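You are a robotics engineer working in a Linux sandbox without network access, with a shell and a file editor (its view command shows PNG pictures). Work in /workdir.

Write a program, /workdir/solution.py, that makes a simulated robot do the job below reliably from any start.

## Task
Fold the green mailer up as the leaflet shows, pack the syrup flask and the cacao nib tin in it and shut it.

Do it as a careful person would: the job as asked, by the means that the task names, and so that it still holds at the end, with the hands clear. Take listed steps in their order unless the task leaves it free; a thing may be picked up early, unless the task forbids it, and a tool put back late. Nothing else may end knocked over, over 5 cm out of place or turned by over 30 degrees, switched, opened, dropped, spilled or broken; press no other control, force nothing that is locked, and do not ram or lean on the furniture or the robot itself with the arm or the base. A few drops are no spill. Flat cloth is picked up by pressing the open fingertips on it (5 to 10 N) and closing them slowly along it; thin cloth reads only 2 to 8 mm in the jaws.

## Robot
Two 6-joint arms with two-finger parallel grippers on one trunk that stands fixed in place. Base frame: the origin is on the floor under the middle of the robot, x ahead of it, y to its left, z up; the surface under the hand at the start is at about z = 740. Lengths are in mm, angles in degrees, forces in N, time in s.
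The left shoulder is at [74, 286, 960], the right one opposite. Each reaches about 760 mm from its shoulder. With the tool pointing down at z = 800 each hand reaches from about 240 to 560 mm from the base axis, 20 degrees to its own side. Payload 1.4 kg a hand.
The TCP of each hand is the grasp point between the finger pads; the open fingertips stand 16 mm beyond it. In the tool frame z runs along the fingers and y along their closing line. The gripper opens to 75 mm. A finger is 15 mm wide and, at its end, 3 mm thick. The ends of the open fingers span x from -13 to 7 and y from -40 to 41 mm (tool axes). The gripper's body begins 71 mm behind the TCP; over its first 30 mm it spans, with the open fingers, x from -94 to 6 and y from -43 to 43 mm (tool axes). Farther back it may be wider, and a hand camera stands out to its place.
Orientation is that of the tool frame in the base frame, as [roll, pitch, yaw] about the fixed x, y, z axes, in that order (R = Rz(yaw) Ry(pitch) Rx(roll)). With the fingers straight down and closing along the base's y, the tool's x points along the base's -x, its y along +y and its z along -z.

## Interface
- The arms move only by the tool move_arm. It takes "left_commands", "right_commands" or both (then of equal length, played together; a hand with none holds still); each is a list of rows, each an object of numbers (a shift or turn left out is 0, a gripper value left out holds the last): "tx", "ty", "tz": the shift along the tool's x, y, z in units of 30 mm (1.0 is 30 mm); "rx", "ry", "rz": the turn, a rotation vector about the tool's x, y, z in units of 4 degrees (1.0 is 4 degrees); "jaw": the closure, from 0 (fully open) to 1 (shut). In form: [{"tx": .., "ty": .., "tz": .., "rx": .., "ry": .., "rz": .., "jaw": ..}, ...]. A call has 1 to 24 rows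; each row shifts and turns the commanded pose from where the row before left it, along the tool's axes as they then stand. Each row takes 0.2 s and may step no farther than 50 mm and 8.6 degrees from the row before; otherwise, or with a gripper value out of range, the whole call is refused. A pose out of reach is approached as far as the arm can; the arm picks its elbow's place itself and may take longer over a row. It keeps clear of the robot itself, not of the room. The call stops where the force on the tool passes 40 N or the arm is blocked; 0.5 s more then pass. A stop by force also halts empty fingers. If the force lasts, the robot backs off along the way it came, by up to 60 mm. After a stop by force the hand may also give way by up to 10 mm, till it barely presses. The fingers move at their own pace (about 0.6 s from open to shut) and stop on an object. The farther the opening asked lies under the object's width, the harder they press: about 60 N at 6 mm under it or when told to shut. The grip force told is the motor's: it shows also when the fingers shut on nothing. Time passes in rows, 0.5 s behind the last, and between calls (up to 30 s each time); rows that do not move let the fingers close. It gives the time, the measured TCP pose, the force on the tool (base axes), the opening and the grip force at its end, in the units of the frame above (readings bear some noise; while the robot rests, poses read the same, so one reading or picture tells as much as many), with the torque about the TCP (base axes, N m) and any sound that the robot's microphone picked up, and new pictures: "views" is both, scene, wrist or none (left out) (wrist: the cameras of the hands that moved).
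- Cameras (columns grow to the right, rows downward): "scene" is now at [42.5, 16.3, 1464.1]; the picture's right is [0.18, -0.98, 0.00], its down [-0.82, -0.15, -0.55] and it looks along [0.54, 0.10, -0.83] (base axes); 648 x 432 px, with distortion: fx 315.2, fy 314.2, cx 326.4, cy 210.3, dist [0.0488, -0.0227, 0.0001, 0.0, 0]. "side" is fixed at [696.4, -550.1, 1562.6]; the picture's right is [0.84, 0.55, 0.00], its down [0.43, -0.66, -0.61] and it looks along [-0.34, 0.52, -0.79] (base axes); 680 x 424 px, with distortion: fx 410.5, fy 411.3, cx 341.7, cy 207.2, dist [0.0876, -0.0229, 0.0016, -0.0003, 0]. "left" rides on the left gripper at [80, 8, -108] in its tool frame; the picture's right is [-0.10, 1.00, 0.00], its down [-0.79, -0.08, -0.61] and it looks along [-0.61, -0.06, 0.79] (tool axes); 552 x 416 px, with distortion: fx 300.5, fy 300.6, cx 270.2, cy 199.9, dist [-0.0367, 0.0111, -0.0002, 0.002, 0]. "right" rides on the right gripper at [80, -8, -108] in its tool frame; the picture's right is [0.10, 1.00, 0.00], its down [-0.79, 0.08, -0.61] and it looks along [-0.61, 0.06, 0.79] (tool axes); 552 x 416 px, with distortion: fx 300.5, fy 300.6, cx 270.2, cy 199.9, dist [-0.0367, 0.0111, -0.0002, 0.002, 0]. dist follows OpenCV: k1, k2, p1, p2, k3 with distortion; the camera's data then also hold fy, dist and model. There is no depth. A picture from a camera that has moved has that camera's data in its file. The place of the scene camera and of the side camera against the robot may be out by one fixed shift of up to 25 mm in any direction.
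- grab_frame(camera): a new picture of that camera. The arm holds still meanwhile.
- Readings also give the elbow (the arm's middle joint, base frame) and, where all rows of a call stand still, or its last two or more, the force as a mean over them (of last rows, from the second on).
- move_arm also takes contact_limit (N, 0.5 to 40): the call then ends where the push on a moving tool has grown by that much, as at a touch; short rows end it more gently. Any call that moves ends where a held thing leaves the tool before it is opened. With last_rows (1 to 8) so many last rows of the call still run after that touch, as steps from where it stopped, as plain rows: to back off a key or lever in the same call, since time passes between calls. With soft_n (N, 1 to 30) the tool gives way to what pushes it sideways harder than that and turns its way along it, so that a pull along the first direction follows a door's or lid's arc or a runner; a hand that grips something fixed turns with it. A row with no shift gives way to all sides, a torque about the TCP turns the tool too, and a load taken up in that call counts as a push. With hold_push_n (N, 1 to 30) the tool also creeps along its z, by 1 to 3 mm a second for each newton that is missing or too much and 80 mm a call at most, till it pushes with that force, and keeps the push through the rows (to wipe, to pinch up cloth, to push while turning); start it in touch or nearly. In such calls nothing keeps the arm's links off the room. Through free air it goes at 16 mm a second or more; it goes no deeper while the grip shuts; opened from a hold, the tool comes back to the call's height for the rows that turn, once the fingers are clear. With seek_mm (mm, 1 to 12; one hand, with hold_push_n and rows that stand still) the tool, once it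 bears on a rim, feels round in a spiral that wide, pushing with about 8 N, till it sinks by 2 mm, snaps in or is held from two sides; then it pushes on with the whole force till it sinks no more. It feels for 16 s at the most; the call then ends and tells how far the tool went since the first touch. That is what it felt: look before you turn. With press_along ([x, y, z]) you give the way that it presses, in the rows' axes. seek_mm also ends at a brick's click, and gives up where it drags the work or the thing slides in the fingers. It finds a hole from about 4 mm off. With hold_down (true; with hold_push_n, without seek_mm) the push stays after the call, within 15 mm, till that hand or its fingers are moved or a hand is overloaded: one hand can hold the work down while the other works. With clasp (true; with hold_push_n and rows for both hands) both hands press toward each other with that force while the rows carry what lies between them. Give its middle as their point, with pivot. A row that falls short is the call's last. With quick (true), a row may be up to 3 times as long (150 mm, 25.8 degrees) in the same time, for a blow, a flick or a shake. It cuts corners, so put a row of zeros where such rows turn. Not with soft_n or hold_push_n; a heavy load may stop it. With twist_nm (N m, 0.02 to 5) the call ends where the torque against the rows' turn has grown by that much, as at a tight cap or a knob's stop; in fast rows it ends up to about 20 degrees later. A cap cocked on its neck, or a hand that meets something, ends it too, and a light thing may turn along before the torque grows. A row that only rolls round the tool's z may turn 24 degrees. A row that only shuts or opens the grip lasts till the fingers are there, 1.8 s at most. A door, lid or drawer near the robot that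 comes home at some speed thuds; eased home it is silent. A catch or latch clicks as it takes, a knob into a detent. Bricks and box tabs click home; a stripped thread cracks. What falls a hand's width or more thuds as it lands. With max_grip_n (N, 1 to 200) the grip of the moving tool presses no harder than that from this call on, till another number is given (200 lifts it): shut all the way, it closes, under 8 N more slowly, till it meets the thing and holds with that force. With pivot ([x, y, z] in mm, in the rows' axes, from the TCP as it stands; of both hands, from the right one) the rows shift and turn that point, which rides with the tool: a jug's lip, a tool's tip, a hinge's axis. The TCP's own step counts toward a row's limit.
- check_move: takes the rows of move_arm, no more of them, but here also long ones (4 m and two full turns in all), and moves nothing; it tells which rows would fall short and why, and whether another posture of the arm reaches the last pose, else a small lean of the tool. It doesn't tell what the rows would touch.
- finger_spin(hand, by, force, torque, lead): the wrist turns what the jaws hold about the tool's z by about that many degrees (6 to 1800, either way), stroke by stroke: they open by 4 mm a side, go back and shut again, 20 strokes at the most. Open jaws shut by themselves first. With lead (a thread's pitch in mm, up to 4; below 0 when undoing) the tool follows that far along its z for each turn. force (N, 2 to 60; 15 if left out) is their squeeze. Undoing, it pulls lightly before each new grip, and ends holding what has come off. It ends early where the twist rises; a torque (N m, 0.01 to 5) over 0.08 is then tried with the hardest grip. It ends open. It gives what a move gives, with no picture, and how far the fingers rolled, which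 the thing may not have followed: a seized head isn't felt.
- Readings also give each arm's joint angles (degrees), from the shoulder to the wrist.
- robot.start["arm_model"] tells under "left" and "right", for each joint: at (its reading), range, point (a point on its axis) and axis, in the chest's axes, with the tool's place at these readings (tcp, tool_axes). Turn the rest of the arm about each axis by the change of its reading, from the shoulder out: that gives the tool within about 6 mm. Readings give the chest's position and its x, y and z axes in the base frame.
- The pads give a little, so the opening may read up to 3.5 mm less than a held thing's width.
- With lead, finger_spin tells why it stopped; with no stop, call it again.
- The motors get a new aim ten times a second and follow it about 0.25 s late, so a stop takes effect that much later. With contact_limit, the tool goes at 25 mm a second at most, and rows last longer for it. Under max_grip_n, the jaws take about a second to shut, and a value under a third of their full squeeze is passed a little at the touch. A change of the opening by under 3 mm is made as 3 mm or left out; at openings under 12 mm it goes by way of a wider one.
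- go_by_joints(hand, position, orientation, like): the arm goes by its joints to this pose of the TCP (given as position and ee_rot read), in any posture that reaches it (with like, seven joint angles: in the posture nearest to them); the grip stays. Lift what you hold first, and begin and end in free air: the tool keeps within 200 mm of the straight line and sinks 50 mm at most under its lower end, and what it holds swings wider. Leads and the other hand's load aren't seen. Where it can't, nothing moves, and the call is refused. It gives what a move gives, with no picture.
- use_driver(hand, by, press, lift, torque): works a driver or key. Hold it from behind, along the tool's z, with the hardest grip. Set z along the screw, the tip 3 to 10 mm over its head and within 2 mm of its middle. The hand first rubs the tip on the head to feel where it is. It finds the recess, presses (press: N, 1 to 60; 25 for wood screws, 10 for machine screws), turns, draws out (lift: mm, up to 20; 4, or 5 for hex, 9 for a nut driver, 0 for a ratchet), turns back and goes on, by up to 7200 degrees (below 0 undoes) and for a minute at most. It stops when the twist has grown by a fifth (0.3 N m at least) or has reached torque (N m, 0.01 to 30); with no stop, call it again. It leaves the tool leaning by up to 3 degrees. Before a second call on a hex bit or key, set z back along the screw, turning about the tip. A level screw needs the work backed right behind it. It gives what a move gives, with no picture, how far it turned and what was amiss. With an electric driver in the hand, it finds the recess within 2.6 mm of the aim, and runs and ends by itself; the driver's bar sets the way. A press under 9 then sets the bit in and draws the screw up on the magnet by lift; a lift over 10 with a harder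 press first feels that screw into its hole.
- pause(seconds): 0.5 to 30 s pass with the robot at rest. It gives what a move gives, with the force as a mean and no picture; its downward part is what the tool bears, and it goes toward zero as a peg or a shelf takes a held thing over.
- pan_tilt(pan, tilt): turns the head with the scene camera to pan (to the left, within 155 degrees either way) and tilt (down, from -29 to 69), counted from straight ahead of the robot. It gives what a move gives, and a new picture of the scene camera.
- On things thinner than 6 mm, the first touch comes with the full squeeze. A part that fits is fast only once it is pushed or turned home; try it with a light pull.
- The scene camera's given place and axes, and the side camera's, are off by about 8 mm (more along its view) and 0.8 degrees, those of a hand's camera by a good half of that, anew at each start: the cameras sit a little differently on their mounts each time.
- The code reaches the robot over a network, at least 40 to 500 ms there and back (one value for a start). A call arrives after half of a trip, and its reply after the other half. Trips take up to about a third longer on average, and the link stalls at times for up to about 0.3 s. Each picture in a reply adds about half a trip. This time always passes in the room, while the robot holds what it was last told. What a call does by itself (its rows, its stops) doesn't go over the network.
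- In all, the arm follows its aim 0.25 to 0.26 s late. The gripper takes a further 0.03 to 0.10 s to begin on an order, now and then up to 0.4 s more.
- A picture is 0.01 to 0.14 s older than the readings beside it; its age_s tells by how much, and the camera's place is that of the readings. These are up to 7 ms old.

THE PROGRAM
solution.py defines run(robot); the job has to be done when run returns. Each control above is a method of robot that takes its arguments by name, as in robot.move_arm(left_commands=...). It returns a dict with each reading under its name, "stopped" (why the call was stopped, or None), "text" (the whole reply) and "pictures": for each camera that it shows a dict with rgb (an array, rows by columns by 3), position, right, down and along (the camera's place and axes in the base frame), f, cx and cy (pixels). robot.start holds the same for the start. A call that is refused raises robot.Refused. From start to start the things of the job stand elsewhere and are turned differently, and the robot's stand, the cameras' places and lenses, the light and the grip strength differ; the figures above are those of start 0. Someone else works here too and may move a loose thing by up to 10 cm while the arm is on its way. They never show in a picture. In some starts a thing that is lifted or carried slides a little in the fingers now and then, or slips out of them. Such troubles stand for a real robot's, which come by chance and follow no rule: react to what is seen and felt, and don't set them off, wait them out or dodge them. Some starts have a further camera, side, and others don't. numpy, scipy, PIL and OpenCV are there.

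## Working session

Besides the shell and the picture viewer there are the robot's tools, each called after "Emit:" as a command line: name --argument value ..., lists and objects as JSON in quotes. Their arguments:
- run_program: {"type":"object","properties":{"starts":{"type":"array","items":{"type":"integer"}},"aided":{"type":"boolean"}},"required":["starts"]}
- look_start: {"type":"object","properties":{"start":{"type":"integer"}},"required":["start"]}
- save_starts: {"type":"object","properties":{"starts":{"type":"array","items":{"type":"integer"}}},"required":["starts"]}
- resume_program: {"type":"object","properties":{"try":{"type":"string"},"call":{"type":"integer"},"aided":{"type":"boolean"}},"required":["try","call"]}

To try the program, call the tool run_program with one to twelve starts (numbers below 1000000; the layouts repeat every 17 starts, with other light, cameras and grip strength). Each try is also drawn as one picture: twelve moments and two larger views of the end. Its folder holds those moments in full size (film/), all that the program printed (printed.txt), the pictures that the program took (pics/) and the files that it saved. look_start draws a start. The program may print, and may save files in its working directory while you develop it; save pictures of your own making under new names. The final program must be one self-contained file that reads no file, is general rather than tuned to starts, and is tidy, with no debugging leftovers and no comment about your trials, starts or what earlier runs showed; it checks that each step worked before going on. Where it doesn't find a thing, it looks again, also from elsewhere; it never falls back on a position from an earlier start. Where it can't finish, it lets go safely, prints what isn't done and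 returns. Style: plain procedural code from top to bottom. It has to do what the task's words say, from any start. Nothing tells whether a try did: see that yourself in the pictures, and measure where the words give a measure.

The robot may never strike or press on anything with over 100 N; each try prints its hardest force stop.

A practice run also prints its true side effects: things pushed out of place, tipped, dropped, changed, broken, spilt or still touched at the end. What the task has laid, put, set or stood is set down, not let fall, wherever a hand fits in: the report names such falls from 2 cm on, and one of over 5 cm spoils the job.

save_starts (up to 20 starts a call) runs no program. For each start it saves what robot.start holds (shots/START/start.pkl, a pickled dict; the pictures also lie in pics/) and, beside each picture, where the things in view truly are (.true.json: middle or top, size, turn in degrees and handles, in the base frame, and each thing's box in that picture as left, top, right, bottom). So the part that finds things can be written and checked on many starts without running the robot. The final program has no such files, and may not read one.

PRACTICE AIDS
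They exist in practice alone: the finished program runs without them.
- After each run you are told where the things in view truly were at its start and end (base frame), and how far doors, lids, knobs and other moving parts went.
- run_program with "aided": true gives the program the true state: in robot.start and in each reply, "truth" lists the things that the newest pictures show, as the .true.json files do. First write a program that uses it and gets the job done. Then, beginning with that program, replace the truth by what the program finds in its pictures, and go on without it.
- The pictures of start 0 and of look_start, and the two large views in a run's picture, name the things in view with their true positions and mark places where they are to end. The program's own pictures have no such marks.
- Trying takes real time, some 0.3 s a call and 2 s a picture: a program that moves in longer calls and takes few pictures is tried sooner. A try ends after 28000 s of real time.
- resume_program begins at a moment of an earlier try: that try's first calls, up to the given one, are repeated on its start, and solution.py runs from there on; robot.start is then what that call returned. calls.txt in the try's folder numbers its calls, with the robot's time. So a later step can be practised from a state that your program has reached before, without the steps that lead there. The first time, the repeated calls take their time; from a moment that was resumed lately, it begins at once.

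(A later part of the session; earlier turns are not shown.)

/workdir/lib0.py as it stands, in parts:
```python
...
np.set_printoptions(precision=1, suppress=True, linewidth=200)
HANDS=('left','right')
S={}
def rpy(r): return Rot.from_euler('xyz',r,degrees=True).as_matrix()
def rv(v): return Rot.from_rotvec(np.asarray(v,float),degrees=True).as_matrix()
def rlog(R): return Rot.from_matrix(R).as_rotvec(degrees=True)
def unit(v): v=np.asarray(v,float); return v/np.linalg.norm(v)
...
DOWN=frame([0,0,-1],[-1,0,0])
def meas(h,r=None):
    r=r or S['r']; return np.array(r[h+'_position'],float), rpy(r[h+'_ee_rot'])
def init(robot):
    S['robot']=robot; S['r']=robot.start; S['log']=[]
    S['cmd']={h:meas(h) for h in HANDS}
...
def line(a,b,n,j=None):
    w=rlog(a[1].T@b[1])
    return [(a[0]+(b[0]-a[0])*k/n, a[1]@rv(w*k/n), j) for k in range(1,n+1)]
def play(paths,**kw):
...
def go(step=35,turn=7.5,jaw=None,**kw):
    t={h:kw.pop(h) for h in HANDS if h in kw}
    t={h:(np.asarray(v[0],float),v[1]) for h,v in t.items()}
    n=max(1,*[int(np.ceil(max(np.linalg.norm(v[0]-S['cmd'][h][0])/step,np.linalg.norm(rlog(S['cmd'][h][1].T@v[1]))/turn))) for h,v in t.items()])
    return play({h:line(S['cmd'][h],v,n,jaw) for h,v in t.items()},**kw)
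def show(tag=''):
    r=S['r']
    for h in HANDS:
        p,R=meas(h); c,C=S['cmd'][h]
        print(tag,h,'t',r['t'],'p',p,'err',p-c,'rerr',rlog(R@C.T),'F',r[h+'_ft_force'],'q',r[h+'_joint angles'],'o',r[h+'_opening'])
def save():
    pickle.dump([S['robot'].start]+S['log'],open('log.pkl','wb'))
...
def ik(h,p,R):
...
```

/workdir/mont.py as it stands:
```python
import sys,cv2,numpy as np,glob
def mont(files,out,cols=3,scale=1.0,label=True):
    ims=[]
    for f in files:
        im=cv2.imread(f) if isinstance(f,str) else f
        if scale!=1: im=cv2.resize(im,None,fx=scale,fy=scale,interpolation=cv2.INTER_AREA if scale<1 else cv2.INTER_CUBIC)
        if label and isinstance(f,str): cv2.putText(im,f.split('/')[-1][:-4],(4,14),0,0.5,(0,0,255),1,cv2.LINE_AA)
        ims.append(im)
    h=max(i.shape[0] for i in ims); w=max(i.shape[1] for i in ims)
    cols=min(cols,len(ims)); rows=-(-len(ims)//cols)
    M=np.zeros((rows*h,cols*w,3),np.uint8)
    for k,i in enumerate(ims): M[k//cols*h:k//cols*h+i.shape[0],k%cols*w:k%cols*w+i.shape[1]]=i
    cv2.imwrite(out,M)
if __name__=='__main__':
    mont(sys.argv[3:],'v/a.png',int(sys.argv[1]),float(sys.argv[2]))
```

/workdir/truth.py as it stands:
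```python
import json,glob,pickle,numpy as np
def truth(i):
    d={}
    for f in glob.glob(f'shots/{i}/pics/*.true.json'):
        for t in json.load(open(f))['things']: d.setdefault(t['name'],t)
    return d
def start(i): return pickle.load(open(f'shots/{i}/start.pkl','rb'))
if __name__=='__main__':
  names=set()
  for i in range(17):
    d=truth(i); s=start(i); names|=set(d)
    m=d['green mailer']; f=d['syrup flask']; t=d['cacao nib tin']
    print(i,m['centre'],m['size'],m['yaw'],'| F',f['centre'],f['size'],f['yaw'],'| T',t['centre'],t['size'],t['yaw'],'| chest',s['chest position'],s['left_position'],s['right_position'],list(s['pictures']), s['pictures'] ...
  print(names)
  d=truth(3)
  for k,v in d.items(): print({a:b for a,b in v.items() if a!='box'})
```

Emit:
run_program --starts '[1]'

```text
start 1: the program ran to its end; ended at 30 s after 19 calls; force stops 0; side effects: none; picture: runs/003_start1/film.png
truly, at the start (base frame, mm): green mailer middle [377.0, 31.0, 741.0], turned -87.0 degrees; syrup flask middle [363.0, 335.0, 751.0], turned 62.0 degrees; green mailer inside top [381.0, 31.0, 743.0], turned -87.0 degrees; cacao nib tin middle [369.0, -333.0, 750.0], turned 85.0 degrees; green mailer left outer wall middle [370.0, 159.0, 741.0], turned to -0.0 degrees (shut 90.0, open 0.0); green mailer left wall top middle [368.0, 197.0, 741.0], turned to 0.0 degrees (shut 90.0, open 0.0); green mailer right front ear middle [294.0, -89.0, 741.0], turned to -0.0 degrees (shut 90.0, open 0.0); green mailer left inner wall middle [366.0, 234.0, 741.0], turned to 0.0 degrees (shut 90.0, open 0.0); green mailer right outer wall middle [384.0, -97.0, 741.0], turned to -0.0 degrees (shut 90.0, open 0.0); green mailer right wall top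 middle [386.0, -134.0, 741.0], turned to 0.0 degrees (shut 90.0, open 0.0); green mailer left front ear middle [281.0, 141.0, 741.0], turned to -0.0 degrees (shut 90.0, open 0.0); green mailer right inner wall middle [388.0, -172.0, 741.0], turned to 0.0 degrees (shut 90.0, open 0.0); green mailer left back ear middle [460.0, 151.0, 741.0], turned to 0.0 degrees (shut 90.0, open 0.0); green mailer front wall middle [287.0, 26.0, 741.0], turned to 0.0 degrees (shut 90.0, open 0.0); green mailer right back ear middle [473.0, -79.0, 741.0], turned to 0.0 degrees (shut 90.0, open 0.0); green mailer back wall middle [468.0, 36.0, 741.0], turned to -0.0 degrees (shut 90.0, open 0.0)
truly, at the end (base frame, mm): green mailer middle [377.0, 31.0, 741.0], turned -87.0 degrees; syrup flask middle [363.0, 335.0, 751.0], turned 62.0 degrees; green mailer inside top [381.0, 31.0, 743.0], turned -87.0 degrees; cacao nib tin middle [369.0, -333.0, 750.0], turned 85.0 degrees; green mailer right back ear middle [473.0, -79.0, 741.0], turned to 0.0 degrees (shut 90.0, open 0.0); green mailer right lid wing middle [563.0, -66.0, 741.0], turned to 0.0 degrees (shut 90.0, open 0.0); green mailer right outer wall middle [384.0, -97.0, 741.0], turned to -0.0 degrees (shut 90.0, open 0.0); green mailer back wall middle [468.0, 36.0, 741.0], turned to -0.0 degrees (shut 90.0, open 0.0); green mailer right wall top middle [386.0, -134.0, 741.0], turned to 0.0 degrees (shut 90.0, open 0.0); green mailer right inner wall middle [388.0, -172.0, 741.0], turned to 0.0 degrees (shut 90.0, open 0.0); green mailer lid middle [557.0, 41.0, 741.0], turned to -0.0 degrees (shut 90.0, open 0.0); green mailer right front ear middle [294.0, -89.0, 741.0], turned to -0.0 degrees (shut 90.0, open 0.0);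 green mailer tuck flap middle [643.0, 46.0, 741.0], turned to -0.0 degrees (shut 90.0, open 0.0); green mailer front wall middle [287.0, 26.0, 741.0], turned to 0.0 degrees (shut 90.0, open 0.0); green mailer left back ear middle [460.0, 151.0, 741.0], turned to 0.0 degrees (shut 90.0, open 0.0); green mailer left inner wall middle [366.0, 234.0, 741.0], turned to 0.0 degrees (shut 90.0, open 0.0)
truly, parts that move: green mailer left outer wall turns from 90 (shut) to 0 (open) degrees: -0 at the start, -0 to -0 on the way, -0 at the end; green mailer left wall top turns from 90 (shut) to 0 (open) degrees: 0 at the start, 0 to 0 on the way, 0 at the end; green mailer right front ear turns from 90 (shut) to 0 (open) degrees: -0 at the start, -0 to -0 on the way, -0 at the end; green mailer left inner wall turns from 90 (shut) to 0 (open) degrees: 0 at the start, 0 to 0 on the way, 0 at the end; green mailer right outer wall turns from 90 (shut) to 0 (open) degrees: -0 at the start, -0 to -0 on the way, -0 at the end; green mailer right wall top turns from 90 (shut) to 0 (open) degrees: 0 at the start, 0 to 0 on the way, 0 at the end; green mailer left front ear turns from 90 (shut) to 0 (open) degrees: -0 at the start, -0 to -0 on the way, -0 at the end; green mailer right inner wall turns from 90 (shut) to 0 (open) degrees: 0 at the start, 0 to 0 on the way, 0 at the end
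, 0.2] q [24.0, 73.3, 0.0, 23.9, 85.4, 87.4, 24.0] o 0.0
 right t 16.8 p [ 300.7 -299.4  950.4] err [0.7 0.6 0.4] rerr [-0.1  0.4 -0.1] F [0.5, 0.0, 0.4] q [0.1, 3.5, 0.0, 107.8, 69.1, 90.1, 0.2] o 0.0
 left t 18.7 p [537.3  53.6 835.2] err [-12.7   3.6  -4.8] rerr [1.3 2.7 0. ] F [-5.5, 2.7, -1.6] q [28.1, 66.1, 0.0, 35.0, 64.0, 99.2, 26.7] o 0.0
 right t 18.7 p [ 300.7 -299.5  950.3] err [0.7 0.5 0.3] rerr [-0.1  0.4 -0.1] F [1.3, 1.1, 0.6] q [0.1, 3.5, 0.0, 107.8, 69.1, 90.1, 0.2] o 0.0
 left t 20.0 p [562.8  51.2 897.5] err [-7.2  1.2 -2.5] rerr [0.8 2.2 0.4] F [-0.2, -0.4, -0.1] q [29.2, 51.8, 0.0, 51.4, 47.9, 106.1, 25.1] o 0.0
 right t 20.0 p [ 300.7 -299.4  950.3] err [0.7 0.6 0.3] rerr [-0.1  0.4 -0.1] F [0.9, 1.1, -0.2] q [0.1, 3.5, 0.0, 107.8, 69.1, 90.1, 0.2] o 0.0
 left t 25.5 p [298.1 296.8 960.5] err [-1.9 -3.2 10.5] rerr [1.5 1.7 0.2] F [1.3, -0.1, 0.2] q [1.5, 4.0, 0.0, 105.2, 72.6, 91.4, 1.6] o 0.0
 right t 25.5 p [299.9 -71.2 828.7] err [-0.1 -1.2 -1.3] rerr [ 0.3 -0.6  0.2] F [-3.0, -2.8, -0.1] q [33.2, 47.5, 0.0, 81.4, 71.8, 76.7, 30.6] o 0.0
 left t 27.2 p [298.1 296.8 960.5] err [-1.9 -3.2 10.5] rerr [1.5 1.7 0.2] F [0.6, 0.5, 0.0] q [1.5, 4.0, 0.0, 105.2, 72.6, 91.4, 1.6] o 0.0
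 right t 27.2 p [ 369.  -136.8  830.6] err [-1.   3.2  0.6] rerr [ 0.2 -0.4  0.1] F [-4.5, -1.3, 0.0] q [21.3, 55.6, 0.0, 66.0, 81.4, 81.2, 19.3] o 0.0
UNREACH right 3 [450. -70. 830.] (array([26.5, 78.9, 13.8, 96.3, 85.6, 26.1]), np.float64(-8.266471986023959))
   >> ['right hand out of reach, approached as far as the arm can: row 4 (row 4: joint 4 at its end (1 is at the shoulder); short by 11.0 mm and 1.0 degrees)']
STOPPED None
 left t 28.9 p [298.  296.8 960.4] err [-2.  -3.2 10.4] rerr [1.5 1.7 0.2] F [1.3, -0.4, 0.4] q [1.5, 4.0, 0.0, 105.2, 72.6, 91.4, 1.6] o 0.0
 right t 28.9 p [471.2 -60.6 826.7] err [0. 0. 0.] rerr [0. 0. 0.] F [0.5, 1.3, -0.8] q [26.1, 68.6, 0.0, 33.4, 78.9, 84.9, 25.7] o 0.0
UNREACH right 1 [530. -50. 830.] (array([26.6, 78. , 13.8, 83.8, 92.2, 26.5]), np.float64(-14.162887885991779))
   >> ['right hand out of reach, approached as far as the arm can: row 1 (row 1: joint 4 at its end (1 is at the shoulder); short by 26.0 mm and 4.0 degrees)']
STOPPED None
 left t 30.1 p [298.  296.8 960.4] err [-2.  -3.2 10.4] rerr [1.5 1.7 0.2] F [1.0, -0.4, 0.1] q [1.5, 4.0, 0.0, 105.2, 72.6, 91.4, 1.6] o 0.0
 right t 30.1 p [476.  -59.5 819.8] err [0. 0. 0.] rerr [0. 0. 0.] F [-3.7, -3.0, -0.7] q [26.1, 69.9, 0.0, 32.2, 78.1, 85.3, 25.7] o 0.0
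```

```bash
cd /workdir && ls runs/003_start1/pics/*.png | xargs -n1 basename | tr '\n' ' '; python3 mont.py 3 1 $(ls runs/003_start1/pics/*_left.png | sed -n '2,5p;8,12p')
```

```text
000_left.png 000_right.png 000_scene.png 000_side.png 002_scene.png 003_side.png 004_left.png 005_left.png 006_left.png 008_left.png 009_left.png 010_left.png 011_left.png 013_left.png 014_left.png 015_left.png 016_left.png 019_right.png 021_right.png 022_right.png 023_right.png 
```

View /workdir/v/a.png

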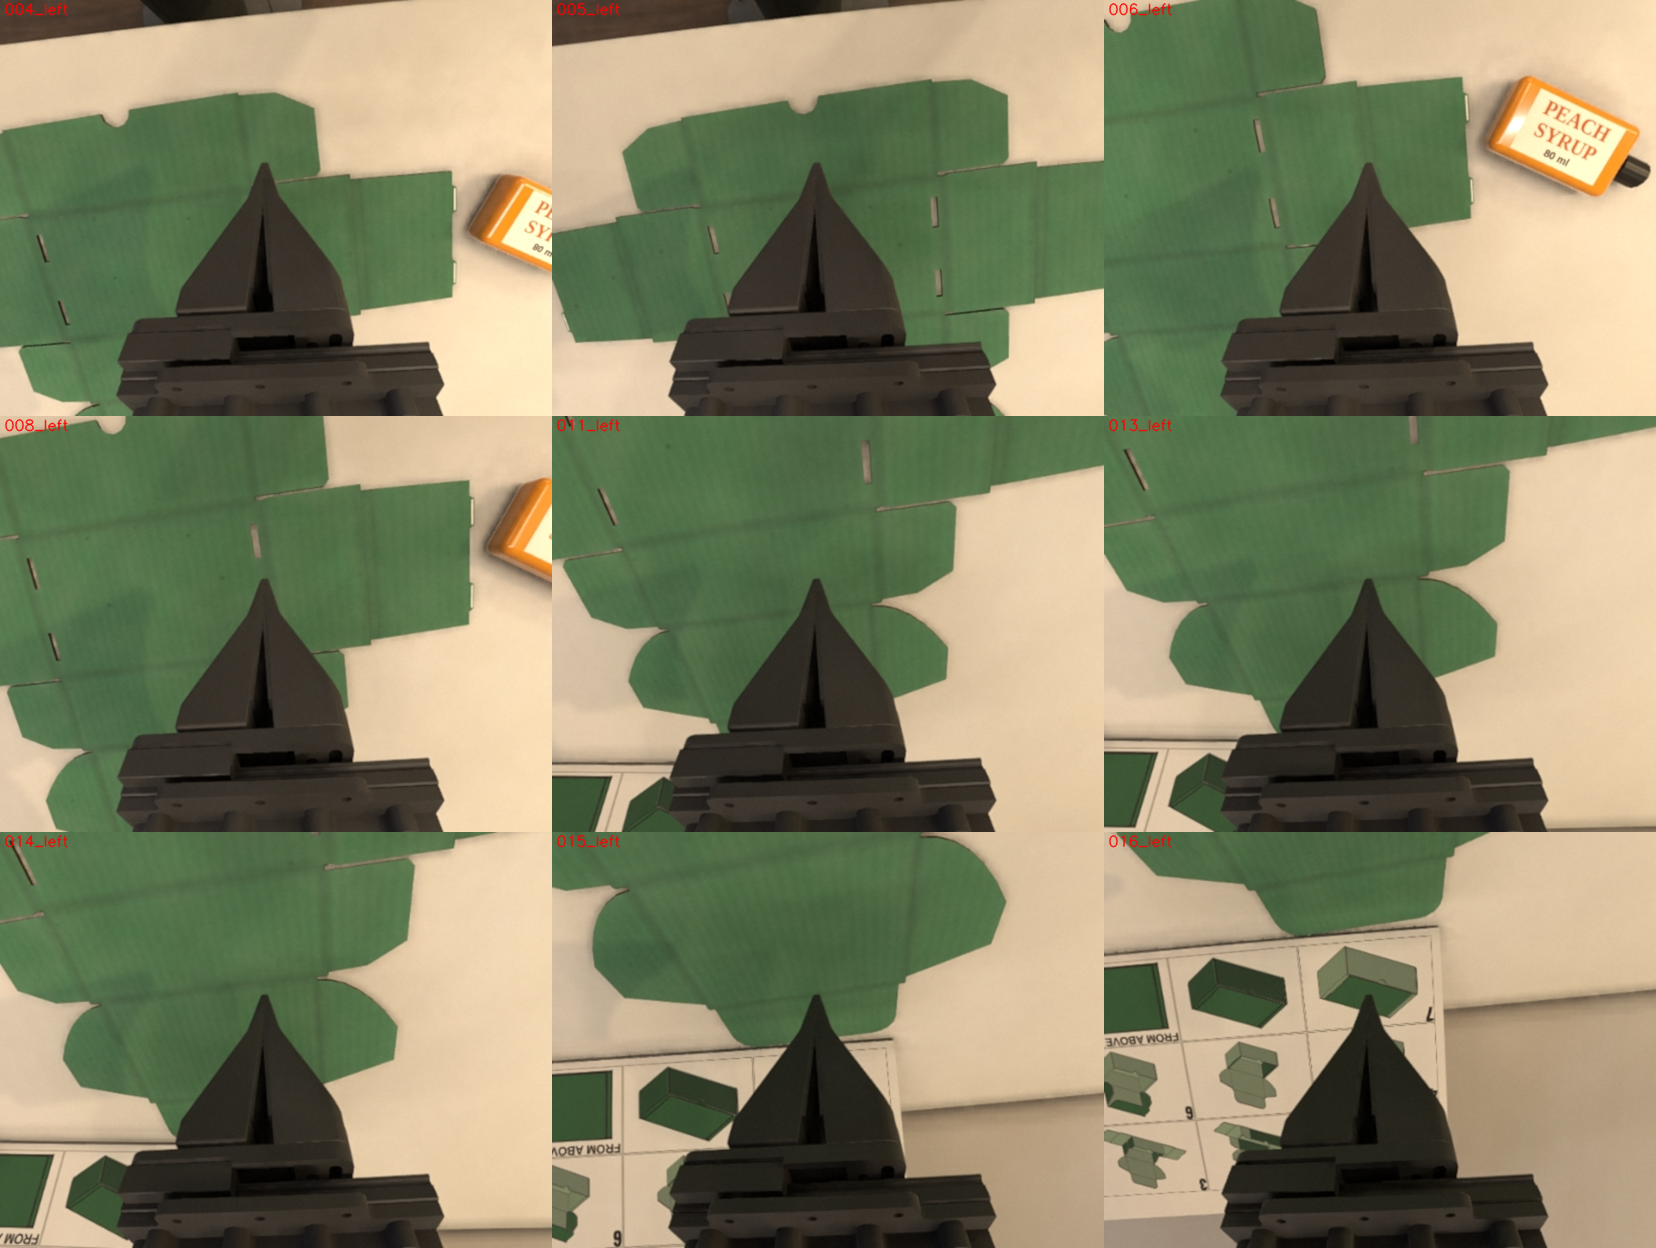

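```bash
cd /workdir && cat > geo.py <<'E'
from truth import *
import collections
np.set_printoptions(precision=1,suppress=True)
def mpose(d):
    c=np.array(d['green mailer']['centre'][:2])
    P=lambda n:np.array(d['green mailer '+n]['centre'][:2])
    v=sum(P('right '+n)-P('left '+n) for n in('inner wall','wall top','outer wall','front ear','back ear') if 'green mailer right '+n in d and 'green mailer left '+n in d)
    return c,np.arctan2(v[1],v[0])
if __name__=='__main__':
  A=collections.defaultdict(list)
  for i in range(17):
    d=truth(i); c,a=mpose(d); R=np.array([[np.cos(a),-np.sin(a)],[np.sin(a),np.cos(a)]])
    if i==1: print(c,np.degrees(a))
    for n,t in d.items():
        if 'pivot' in t:
            A[n].append(np.r_[R.T@(t['centre'][:2]-c),R.T@(t['pivot'][:2]-c),R.T@(t['handles'][0][:2]-c) if 'handles' in t else [0,0]])
  for n in sorted(A): print(n[13:],len(A[n]),np.mean(A[n],0))
E
python3 geo.py
cat > cam.py <<'E'
import json,cv2,numpy as np
def load(f):
    c=json.load(open(f[:-4]+'.json')); c['rgb']=cv2.imread(f)[:,:,::-1].copy()
    for k in ('position','right','down','along','dist'): c[k]=np.array(c[k],float)
    return c
def campose(c):
    R=np.column_stack([c['right'],c['down'],c['along']]); u,_,v=np.linalg.svd(R); return np.array(c['position'],float),u@v
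def project(c,X,pose=None):
    p,R=pose or campose(c); Y=(np.asarray(X,float)-p)@R
    x=Y[...,0]/Y[...,2]; y=Y[...,1]/Y[...,2]; k1,k2,p1,p2,k3=c['dist']; r=np.minimum(x*x+y*y,2.5)
    g=1+k1*r+k2*r*r+k3*r**3
    return np.stack([c['f']*(x*g+2*p1*x*y+p2*(r+2*x*x))+c['cx'],c['fy']*(y*g+p1*(r+2*y*y)+2*p2*x*y)+c['cy']],-1)
def rect(c,T,x0,x1,y0,y1,s,pose=None,z=0):
    X,Y=np.meshgrid(np.arange(x0,x1,1/s),np.arange(y1,y0,-1/s))
    W=T[0]+np.stack([X,Y,X*0+z],-1)@T[1].T
    uv=project(c,W,pose).astype(np.float32)
    return cv2.remap(c['rgb'],uv[...,0],uv[...,1],cv2.INTER_CUBIC)[:,:,::-1].copy()
E
cat > t.py <<'E'
from cam import *; from mont import mont
exec(open('lib0.py').read())
T=(np.array([377,31,742.]),rv([0,0,-86.9]))
ims=[]
for n in ['002_scene','003_side','004_left','005_left','013_left','019_right']:
    c=load(f'runs/003_start1/pics/{n}.png'); im=rect(c,T,-260,260,-150,320,1.2)
    for x in(-93,93,0,-162,162): cv2.line(im,(int((x+260)*1.2),0),(int((x+260)*1.2),999),(0,0,255),1)
    for y in(-56,56,126,236): cv2.line(im,(0,int((320-y)*1.2)),(999,int((320-y)*1.2)),(0,0,255),1)
    ims.append(im)
mont(ims,'v/a.png',3)
E
python3 t.py
```

```text
[377.  31.] -86.84856223634152
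back wall 16 [ 0.1 91.1  0.  56.5  0.   0. ]
front wall 16 [  0.  -90.5   0.1 -56.4   0.    0. ]
left back ear 12 [-115.1   89.8  -90.    91.9 -134.4   85.9]
left front ear 16 [-115.1  -89.7  -89.8  -91.6 -134.4  -85.8]
left inner wall 13 [-203.1    0.1 -169.     0.1 -229.3    0. ]
left lid wing 7 [-107.8  180.6  -82.1  178.9 -133.9  191.2]
left outer wall 16 [-128.     0.1  -93.2    0.1    0.     0. ]
left wall top 15 [-165.7   -0.1 -162.2    0.     0.     0. ]
lid 9 [  0.  180.6  -0.1 125.6   0.    0. ]
right back ear 15 [115.1  89.6  89.8  91.8 134.5  85.9]
right front ear 14 [115.2 -89.5  90.  -91.7 134.4 -85.6]
right inner wall 13 [203.1  -0.  169.    0.1 229.4  -0. ]
right lid wing 9 [107.5 180.4  82.  178.9 134.  191.3]
right outer wall 14 [128.2   0.1  93.3  -0.    0.    0. ]
right wall top 14 [165.9   0.1 162.4   0.    0.    0. ]
tuck flap 2 [ -0.3 266.2  -0.4 235.1   0.1 289.2]
```

View /workdir/v/a.png

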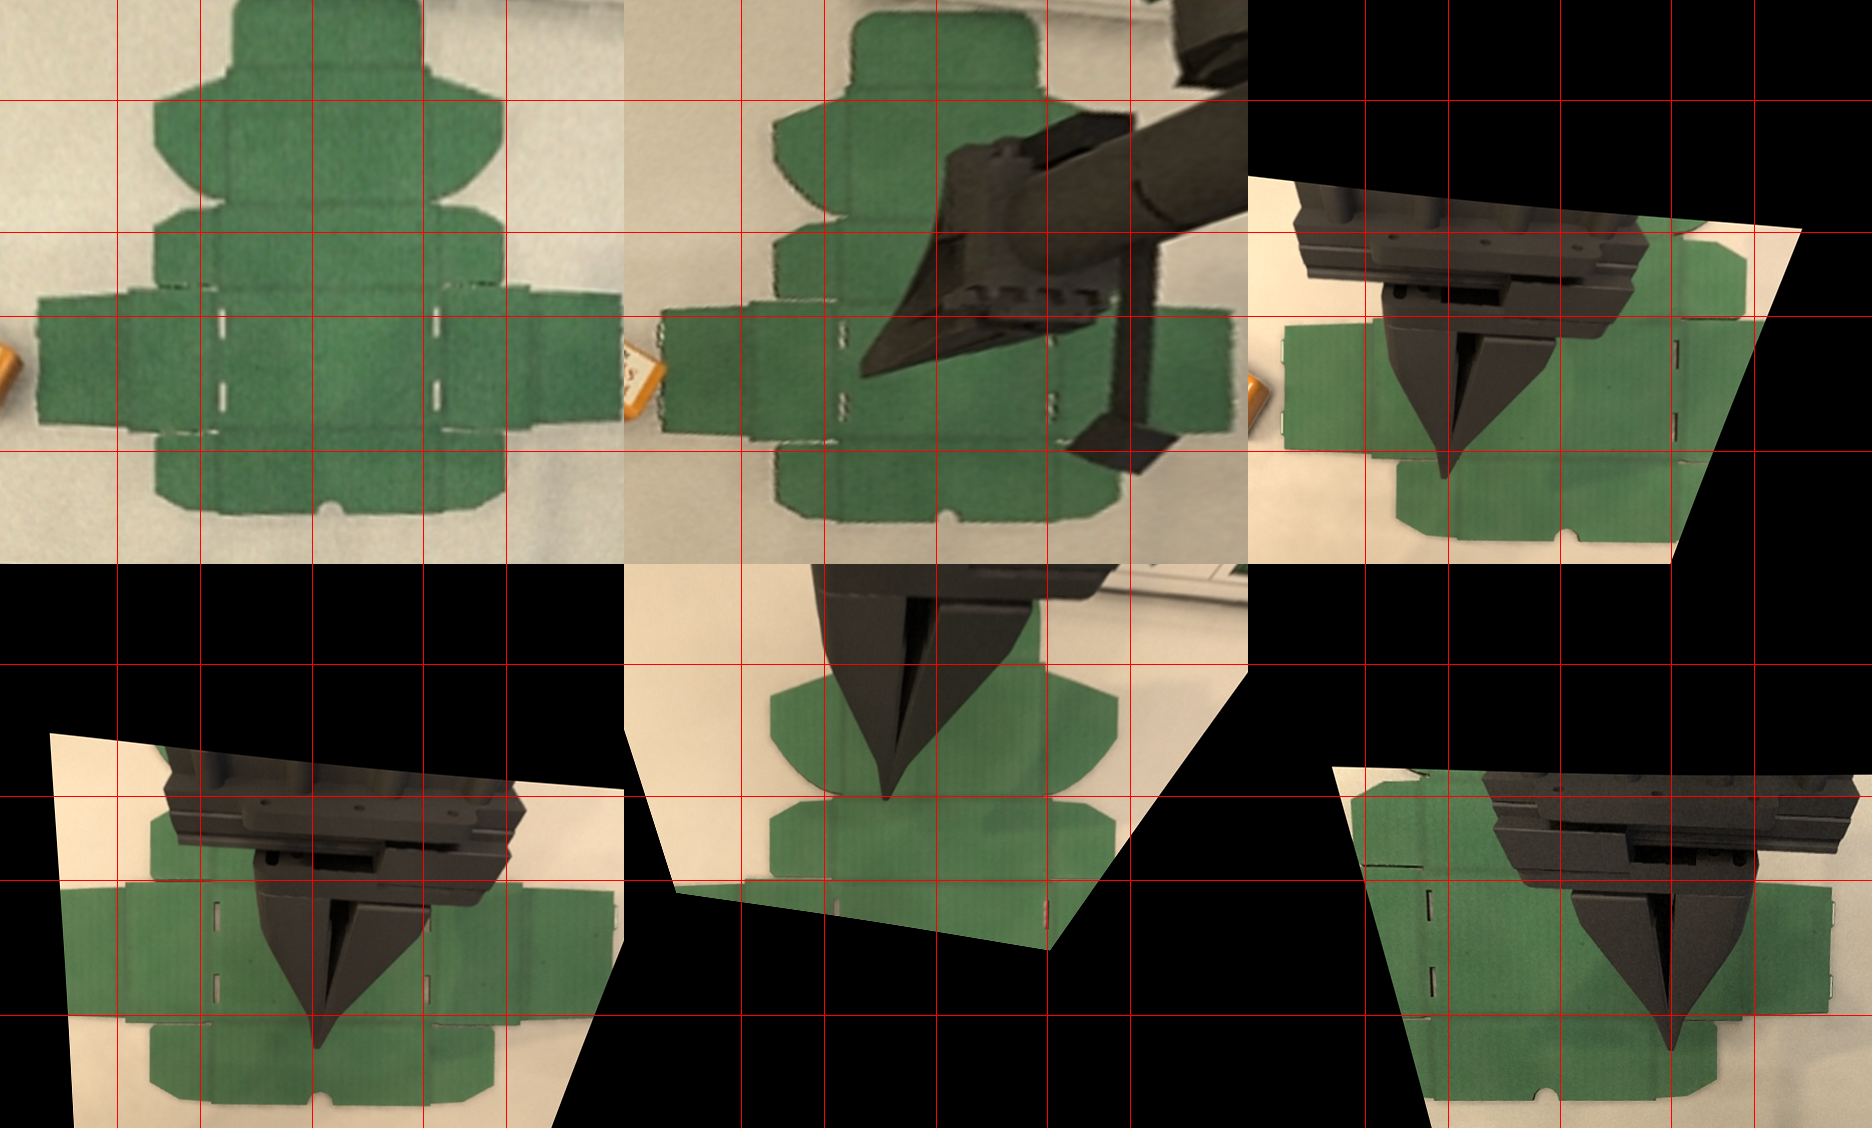

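```bash
cd /workdir && cat > t.py <<'E'
from cam import *; from mont import mont
from scipy.optimize import least_squares
from scipy.ndimage import map_coordinates
exec(open('lib0.py').read())
T=(np.array([377,31,742.]),rv([0,0,-86.85]))
half=[(0,-114.6),(7,-117.5),(10,-124.6),(93,-124.6),(93,-122.5),(120,-121),(143,-108),(143,-62),(140,-58.5),(93,-58.5),(93,-56.5),(169,-56.5),(169,-53),(236,-52),(236,52),(169,53),(169,56.5),(93,56.5),(93,58.5),(140,58.5),(143,62),(143,108),(120,121),(93,122.5),(85,126),(105,130),(127,146),(143,174),(143,208),(85,229),(85,235),(78,235),(78,280),(73,292),(61,297),(0,297)]
half=np.array(half,float); poly=np.vstack([half,half[-2:0:-1]*[-1,1]])
def samples(poly,step=4):
    P=[];N=[]
    for a,b in zip(poly,np.roll(poly,-1,0)):
        L=np.linalg.norm(b-a); n=int(L/step)
        for k in range(n): P.append(a+(b-a)*(k+.5)/n); N.append([(b-a)[1]/L,-(b-a)[0]/L])
    return np.c_[P,np.zeros(len(P))],np.c_[N,np.zeros(len(P))]
def fit(c,T,P,N,ws=(30,20,10,5,3,3)):
    p,R=campose(c); p=T[1].T@(p-T[0]); R=T[1].T@R
    im=cv2.GaussianBlur(c['rgb'].astype(np.float32),(0,0),0.7); H,W=im.shape[:2]
    green=(im[...,1]>1.15*im[...,0])&(im[...,1]>45); bright=(im[...,0]>110)&(im[...,1]<1.1*im[...,0])
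    for w in ws:
        uv=project(c,P,(p,R)); t=project(c,P+np.cross([0,0,1],N),(p,R))-uv; n=np.c_[t[:,1],-t[:,0]]; n/=np.linalg.norm(n,axis=1)[:,None]
        n*=np.sign(((project(c,P+N,(p,R))-uv)*n).sum(1))[:,None]
        s=np.arange(-w-4,w+4.1,.5); Q=uv[:,None]+s[None,:,None]*n[:,None]
        g=lambda a:map_coordinates(a.astype(np.float32),[Q[...,1],Q[...,0]],order=1,cval=0)
        v=g(im[...,0]); d=v[:,9:-7]-v[:,7:-9]; d=d*(g(green)[:,:-16]>.9)*(g(bright)[:,16:]>.9)
        k=np.argmax(d*np.exp(-(s[8:-8]/w)**2/2),1); ok=d[np.arange(len(k)),k]>12
        kk=np.clip(k,1,d.shape[1]-2); i=np.arange(len(k)); dd=v[:,9:-7]-v[:,7:-9]
        den=dd[i,kk-1]-2*dd[i,kk]+dd[i,kk+1]; sub=np.clip(.5*(dd[i,kk-1]-dd[i,kk+1])/np.where(abs(den)>1e-3,den,1e-3),-1,1)
        E=uv+(s[8:-8][kk]+sub*.5)[:,None]*n
        def res(x): return (((project(c,P[ok],(p+x[:3],rv(x[3:])@R))-E[ok])*n[ok]).sum(1))
        f=least_squares(res,np.zeros(6),loss='cauchy',f_scale=w/4); p=p+f.x[:3]; R=rv(f.x[3:])@R
    return (p,R),ok.sum(),np.median(abs(f.fun)),E,ok
if __name__=='__main__':
  P,N=samples(poly); ims=[]; I=(np.zeros(3),np.eye(3)); pts=[]
  import glob
  for f in sorted(glob.glob('runs/003_start1/pics/*.png'))[4:]:
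    c=load(f); pose,n,e,E,ok=fit(c,T,P,N); p0,R0=campose(c)
    print(f[-14:],n,round(e,2),T[0]+T[1]@pose[0]-p0,rlog(T[1]@pose[1]@R0.T))
    if 'left' in f or 'right' in f:
        im=rect(c,I,-250,250,-135,305,4,pose).astype(np.float32)
        X,Y=np.meshgrid(np.arange(-250,250,.25),np.arange(305,-135,-.25)); D=np.stack([X,Y,X*0],-1)-pose[0]
        w=(abs(D[...,2])/np.linalg.norm(D,axis=-1))**4/np.linalg.norm(D,axis=-1)**4*1e9*cv2.erode((im.max(2)>85).astype(np.uint8)|cv2.morphologyEx((im.max(2)>85).astype(np.uint8),cv2.MORPH_CLOSE,np.ones((25,25))),np.ones((21,21)))
        ims=[ims[0]+im*w[...,None]**2,ims[1]+w**2] if ims else [im*w[...,None]**2,w**2]
  M=(ims[0]/(ims[1][...,None]+1e-9)).astype(np.uint8); cv2.imwrite('v/mosaic.png',M)
  M=M.copy()
  cv2.polylines(M,[np.int32(np.c_[(poly[:,0]+250)*4,(305-poly[:,1])*4])],True,(0,0,255),1)
  cv2.imwrite('v/a.png',M[:,:1100])
E
python3 t.py
```

```text
/002_scene.png 417 0.32 [ -5.9  14.  -16.1] [ 0.1  0.5 -0.3]
s/003_side.png 337 0.28 [ -9.6   0.4 -11.5] [-0.1 -0.1 -0. ]
s/004_left.png 168 0.44 [ 7.4  6.  -0.9] [0.  0.7 0.6]
s/005_left.png 202 0.44 [ 9.6  4.6 -0.4] [0.6 1.1 0.6]
s/006_left.png 88 0.38 [ 2.9  1.1 -0.2] [ 0.4 -0.1  0.6]
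s/008_left.png 163 0.53 [ 1.8  5.4 -2.6] [ 0.2 -0.4  0.4]
s/009_left.png 172 0.58 [ 7.2  7.  -0.4] [0.2 0.7 0.6]
s/010_left.png 134 0.64 [ 4.   7.9 -2.6] [-0.7  0.7  0.2]
s/011_left.png 157 0.53 [ 2.8  5.5 -0.1] [0.1 0.6 0.3]
s/013_left.png 153 0.42 [ 1.7  4.5 -0.6] [-0.   0.6  0.4]
s/014_left.png 142 0.31 [2.1 4.9 0.2] [0.2 0.6 0.8]
s/015_left.png 141 0.74 [2.6 1.6 4.1] [1.  2.4 1. ]
s/016_left.png 88 0.31 [ 6.9 -0.8  6.3] [1.4 3.3 1. ]
/019_right.png 150 0.39 [15.  -6.6  1.2] [-1.5  3.1  0.2]
/021_right.png 104 0.31 [ 9.1 -4.4  3. ] [-0.7  2.2 -0. ]
/022_right.png 85 0.35 [ -2.5 -13.7 -11.6] [-2.9  5.6  0.8]
/023_right.png 131 0.52 [  5.1 -11.6  -3.3] [-0.9  2.7  0.4]
```

View /workdir/v/a.png

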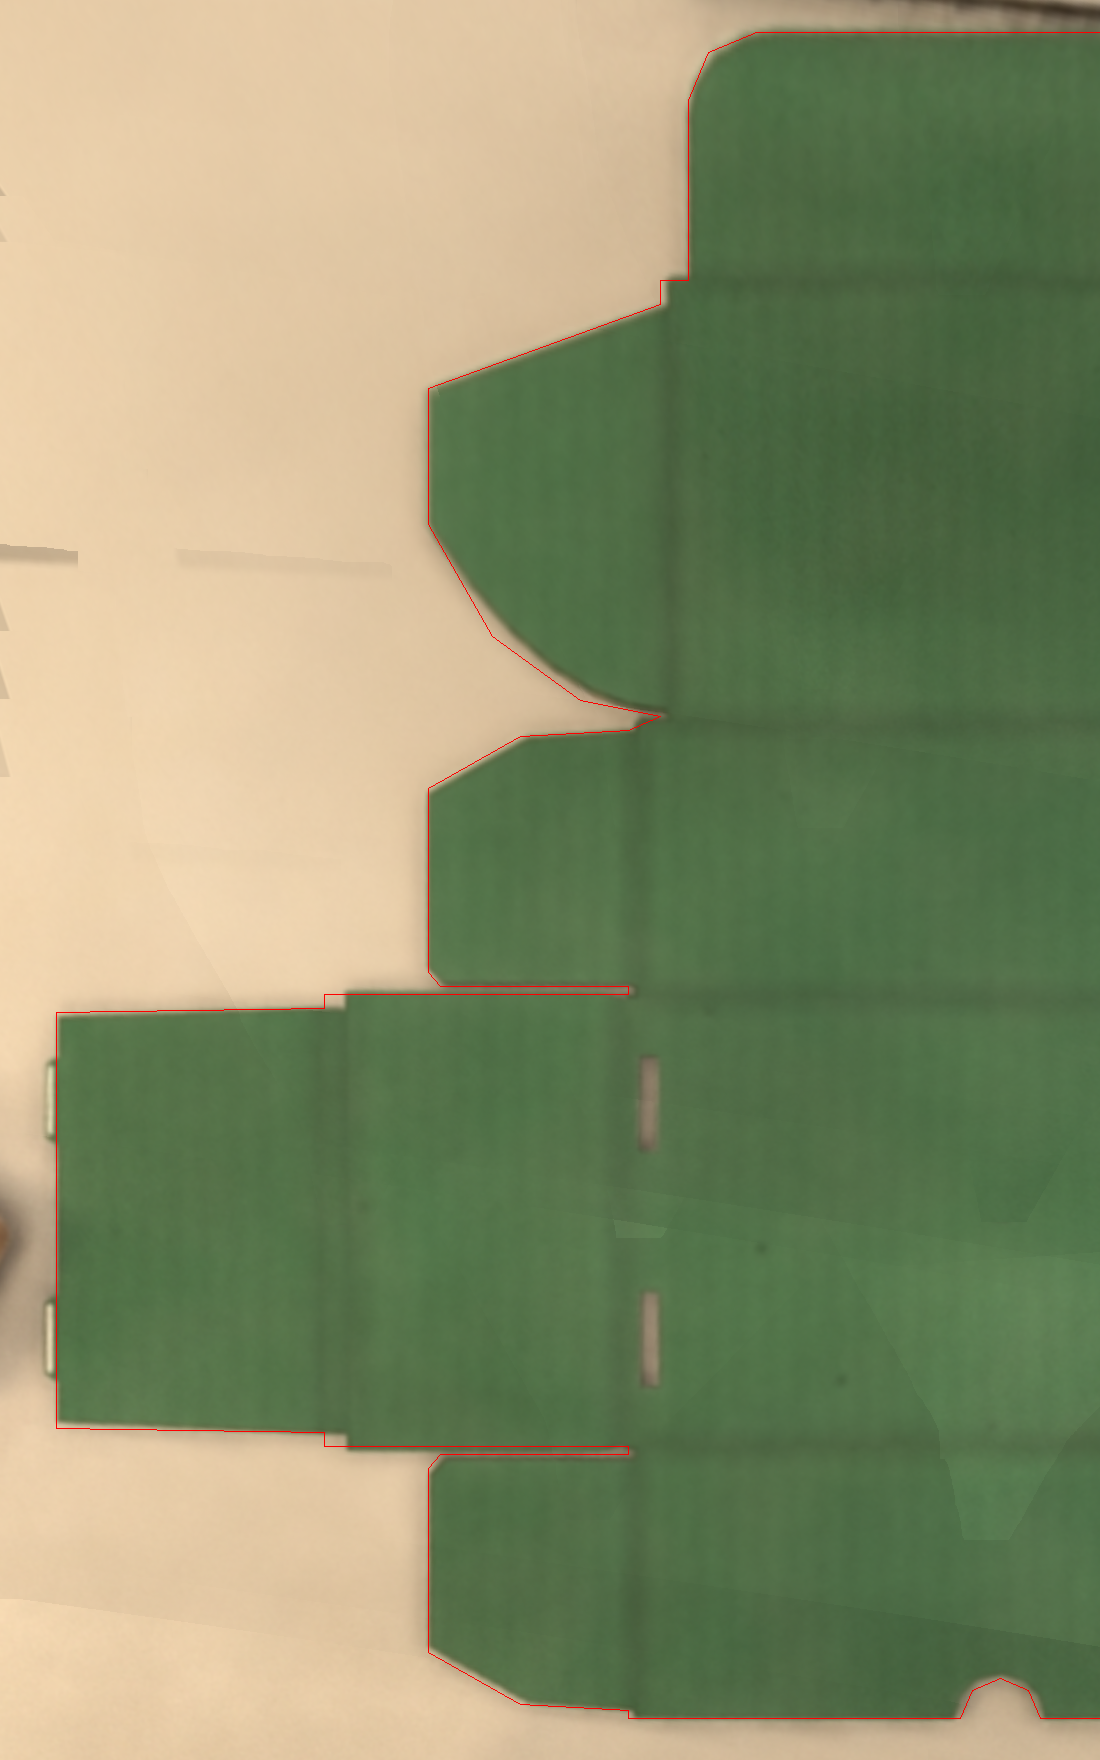

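```bash
cd /workdir
python3 - <<'E'
s=open('/workdir/lib0.py').read()
s=s.replace("HANDS=('left','right')","HANDS=('left','right')\nLOG=[]\ndef print(*a): LOG.append(' '.join(str(x) for x in a)); open('out.txt','w').write('\\n'.join(LOG)+'\\n')")
open('/workdir/lib0.py','w').write(s)
open('/workdir/L.py','w').write("exec(open('/workdir/lib0.py').read()); del print\n")
E
cat > e1.py <<'E'
def run(robot):
    init(robot)
    Rl=rv([-52,0,0])@rv([0,0,-90])@DOWN
    go(left=([330,200,950],DOWN),right=([330,-150,950],DOWN),jaw=1)
    go(left=([330,100,850],Rl),right=([330,-40,880],DOWN),views='both'); show()
    go(right=([330,-40,880],rv([0,0,90])@DOWN),left=([330,100,850],Rl),views='both'); show()
    play({'right':[(*S['cmd']['right'],0)]*4,'left':[(*S['cmd']['left'],1)]*4},views='both'); show()
    save()
E
cat lib0.py e1.py > solution.py; python3 -c "
from L import *
Rl=rv([-52,0,0])@rv([0,0,-90])@DOWN
print(Rl,ik('left',[330,100,850],Rl),ik('right',[330,-40,880],rv([0,0,90])@DOWN),ik('right',[330,-40,880],DOWN))"
```

```text
[[-0.   1.   0. ]
 [ 0.6  0.  -0.8]
 [-0.8 -0.  -0.6]] (array([ 19.6,  10.1, 134.4,  12.2,  42.1, -60. ]), np.float64(40.0604837142729)) (array([ 48.4,  32.6,  85.5,  62. ,  90. , -41.6]), np.float64(26.03028365693949)) (array([39.6, 32.8, 85.1, 62.1, 90. , 39.6]), np.float64(25.890464861332234))
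```

Emit:
run_program --starts '[1]'

```text
start 1: the program ran to its end; ended at 12 s after 4 calls; force stops 0; side effects: none; picture: runs/004_start1/film.png
truly, at the start (base frame, mm): green mailer middle [377.0, 31.0, 741.0], turned -87.0 degrees; syrup flask middle [363.0, 335.0, 751.0], turned 62.0 degrees; green mailer inside top [381.0, 31.0, 743.0], turned -87.0 degrees; cacao nib tin middle [369.0, -333.0, 750.0], turned 85.0 degrees; green mailer left outer wall middle [370.0, 159.0, 741.0], turned to -0.0 degrees (shut 90.0, open 0.0); green mailer left wall top middle [368.0, 197.0, 741.0], turned to 0.0 degrees (shut 90.0, open 0.0); green mailer right front ear middle [294.0, -89.0, 741.0], turned to -0.0 degrees (shut 90.0, open 0.0); green mailer left inner wall middle [366.0, 234.0, 741.0], turned to 0.0 degrees (shut 90.0, open 0.0); green mailer right outer wall middle [384.0, -97.0, 741.0], turned to -0.0 degrees (shut 90.0, open 0.0); green mailer right wall top middle [386.0, -134.0, 741.0], turned to 0.0 degrees (shut 90.0, open 0.0); green mailer left front ear middle [281.0, 141.0, 741.0], turned to -0.0 degrees (shut 90.0, open 0.0); green mailer right inner wall middle [388.0, -172.0, 741.0], turned to 0.0 degrees (shut 90.0, open 0.0); green mailer left back ear middle [460.0, 151.0, 741.0], turned to 0.0 degrees (shut 90.0, open 0.0); green mailer front wall middle [287.0, 26.0, 741.0], turned to 0.0 degrees (shut 90.0, open 0.0); green mailer right back ear middle [473.0, -79.0, 741.0], turned to 0.0 degrees (shut 90.0, open 0.0); green mailer back wall middle [468.0, 36.0, 741.0], turned to -0.0 degrees (shut 90.0, open 0.0)
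truly, at the end (base frame, mm): green mailer middle [377.0, 31.0, 741.0], turned -87.0 degrees; syrup flask middle [363.0, 335.0, 751.0], turned 62.0 degrees; green mailer inside top [381.0, 31.0, 743.0], turned -87.0 degrees; cacao nib tin middle [369.0, -333.0, 750.0], turned 85.0 degrees; green mailer left front ear middle [281.0, 141.0, 741.0], turned to -0.0 degrees (shut 90.0, open 0.0); green mailer left outer wall middle [370.0, 159.0, 741.0], turned to -0.0 degrees (shut 90.0, open 0.0); green mailer front wall middle [287.0, 26.0, 741.0], turned to 0.0 degrees (shut 90.0, open 0.0); green mailer right front ear middle [294.0, -89.0, 741.0], turned to -0.0 degrees (shut 90.0, open 0.0); green mailer left wall top middle [368.0, 197.0, 741.0], turned to 0.0 degrees (shut 90.0, open 0.0); green mailer right outer wall middle [384.0, -97.0, 741.0], turned to -0.0 degrees (shut 90.0, open 0.0); green mailer right wall top middle [386.0, -134.0, 741.0], turned to 0.0 degrees (shut 90.0, open 0.0); green mailer left inner wall middle [366.0, 234.0, 741.0], turned to 0.0 degrees (shut 90.0, open 0.0); green mailer left back ear middle [460.0, 151.0, 741.0], turned to 0.0 degrees (shut 90.0, open 0.0); green mailer back wall middle [468.0, 36.0, 741.0], turned to -0.0 degrees (shut 90.0, open 0.0); green mailer right inner wall middle [388.0, -172.0, 741.0], turned to 0.0 degrees (shut 90.0, open 0.0); green mailer right back ear middle [473.0, -79.0, 741.0], turned to 0.0 degrees (shut 90.0, open 0.0)
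truly, parts that move: green mailer left outer wall turns from 90 (shut) to 0 (open) degrees: -0 at the start, -0 to -0 on the way, -0 at the end; green mailer left wall top turns from 90 (shut) to 0 (open) degrees: 0 at the start, 0 to 0 on the way, 0 at the end; green mailer right front ear turns from 90 (shut) to 0 (open) degrees: -0 at the start, -0 to -0 on the way, -0 at the end; green mailer left inner wall turns from 90 (shut) to 0 (open) degrees: 0 at the start, 0 to 0 on the way, 0 at the end; green mailer right outer wall turns from 90 (shut) to 0 (open) degrees: -0 at the start, -0 to -0 on the way, -0 at the end; green mailer right wall top turns from 90 (shut) to 0 (open) degrees: 0 at the start, 0 to 0 on the way, 0 at the end; green mailer left front ear turns from 90 (shut) to 0 (open) degrees: -0 at the start, -0 to -0 on the way, -0 at the end; green mailer right inner wall turns from 90 (shut) to 0 (open) degrees: 0 at the start, 0 to 0 on the way, 0 at the end
```

```bash
cd /workdir && cat > t.py <<'E'
from cam import *; from mont import mont; from L import *
import glob
Lg=pickle.load(open('runs/004_start1/log.pkl','rb'))
ims=[]
for r,ax in zip(Lg[2:],('xz','yz','yz')):
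    c=r['pictures']['left']; p,R=meas('right',r)
    if ax=='xz': T=(p,np.column_stack([R[:,0],-R[:,2],R[:,1]]))
    else: T=(p,np.column_stack([R[:,1],-R[:,2],-R[:,0]]))
    im=rect(c,T,-110,110,-30,170,3); im=np.uint8(255*(im/255.)**.6)
    for x in range(-100,101,20): cv2.line(im,((x+110)*3,0),((x+110)*3,999),(0,0,255) if x else (255,0,0),1)
    for y in range(-20,170,20): cv2.line(im,(0,(170-y)*3),(999,(170-y)*3),(0,0,255) if y else (255,0,0),1)
    ims.append(im)
ims+=[cv2.resize(np.uint8(255*(r['pictures']['left']['rgb'][:,:,::-1]/255.)**.6),None,fx=1.19,fy=1.19) for r in Lg[2:]]
mont(ims,'v/a.png',3)
E
python3 t.py
```

```text
(no output)
```

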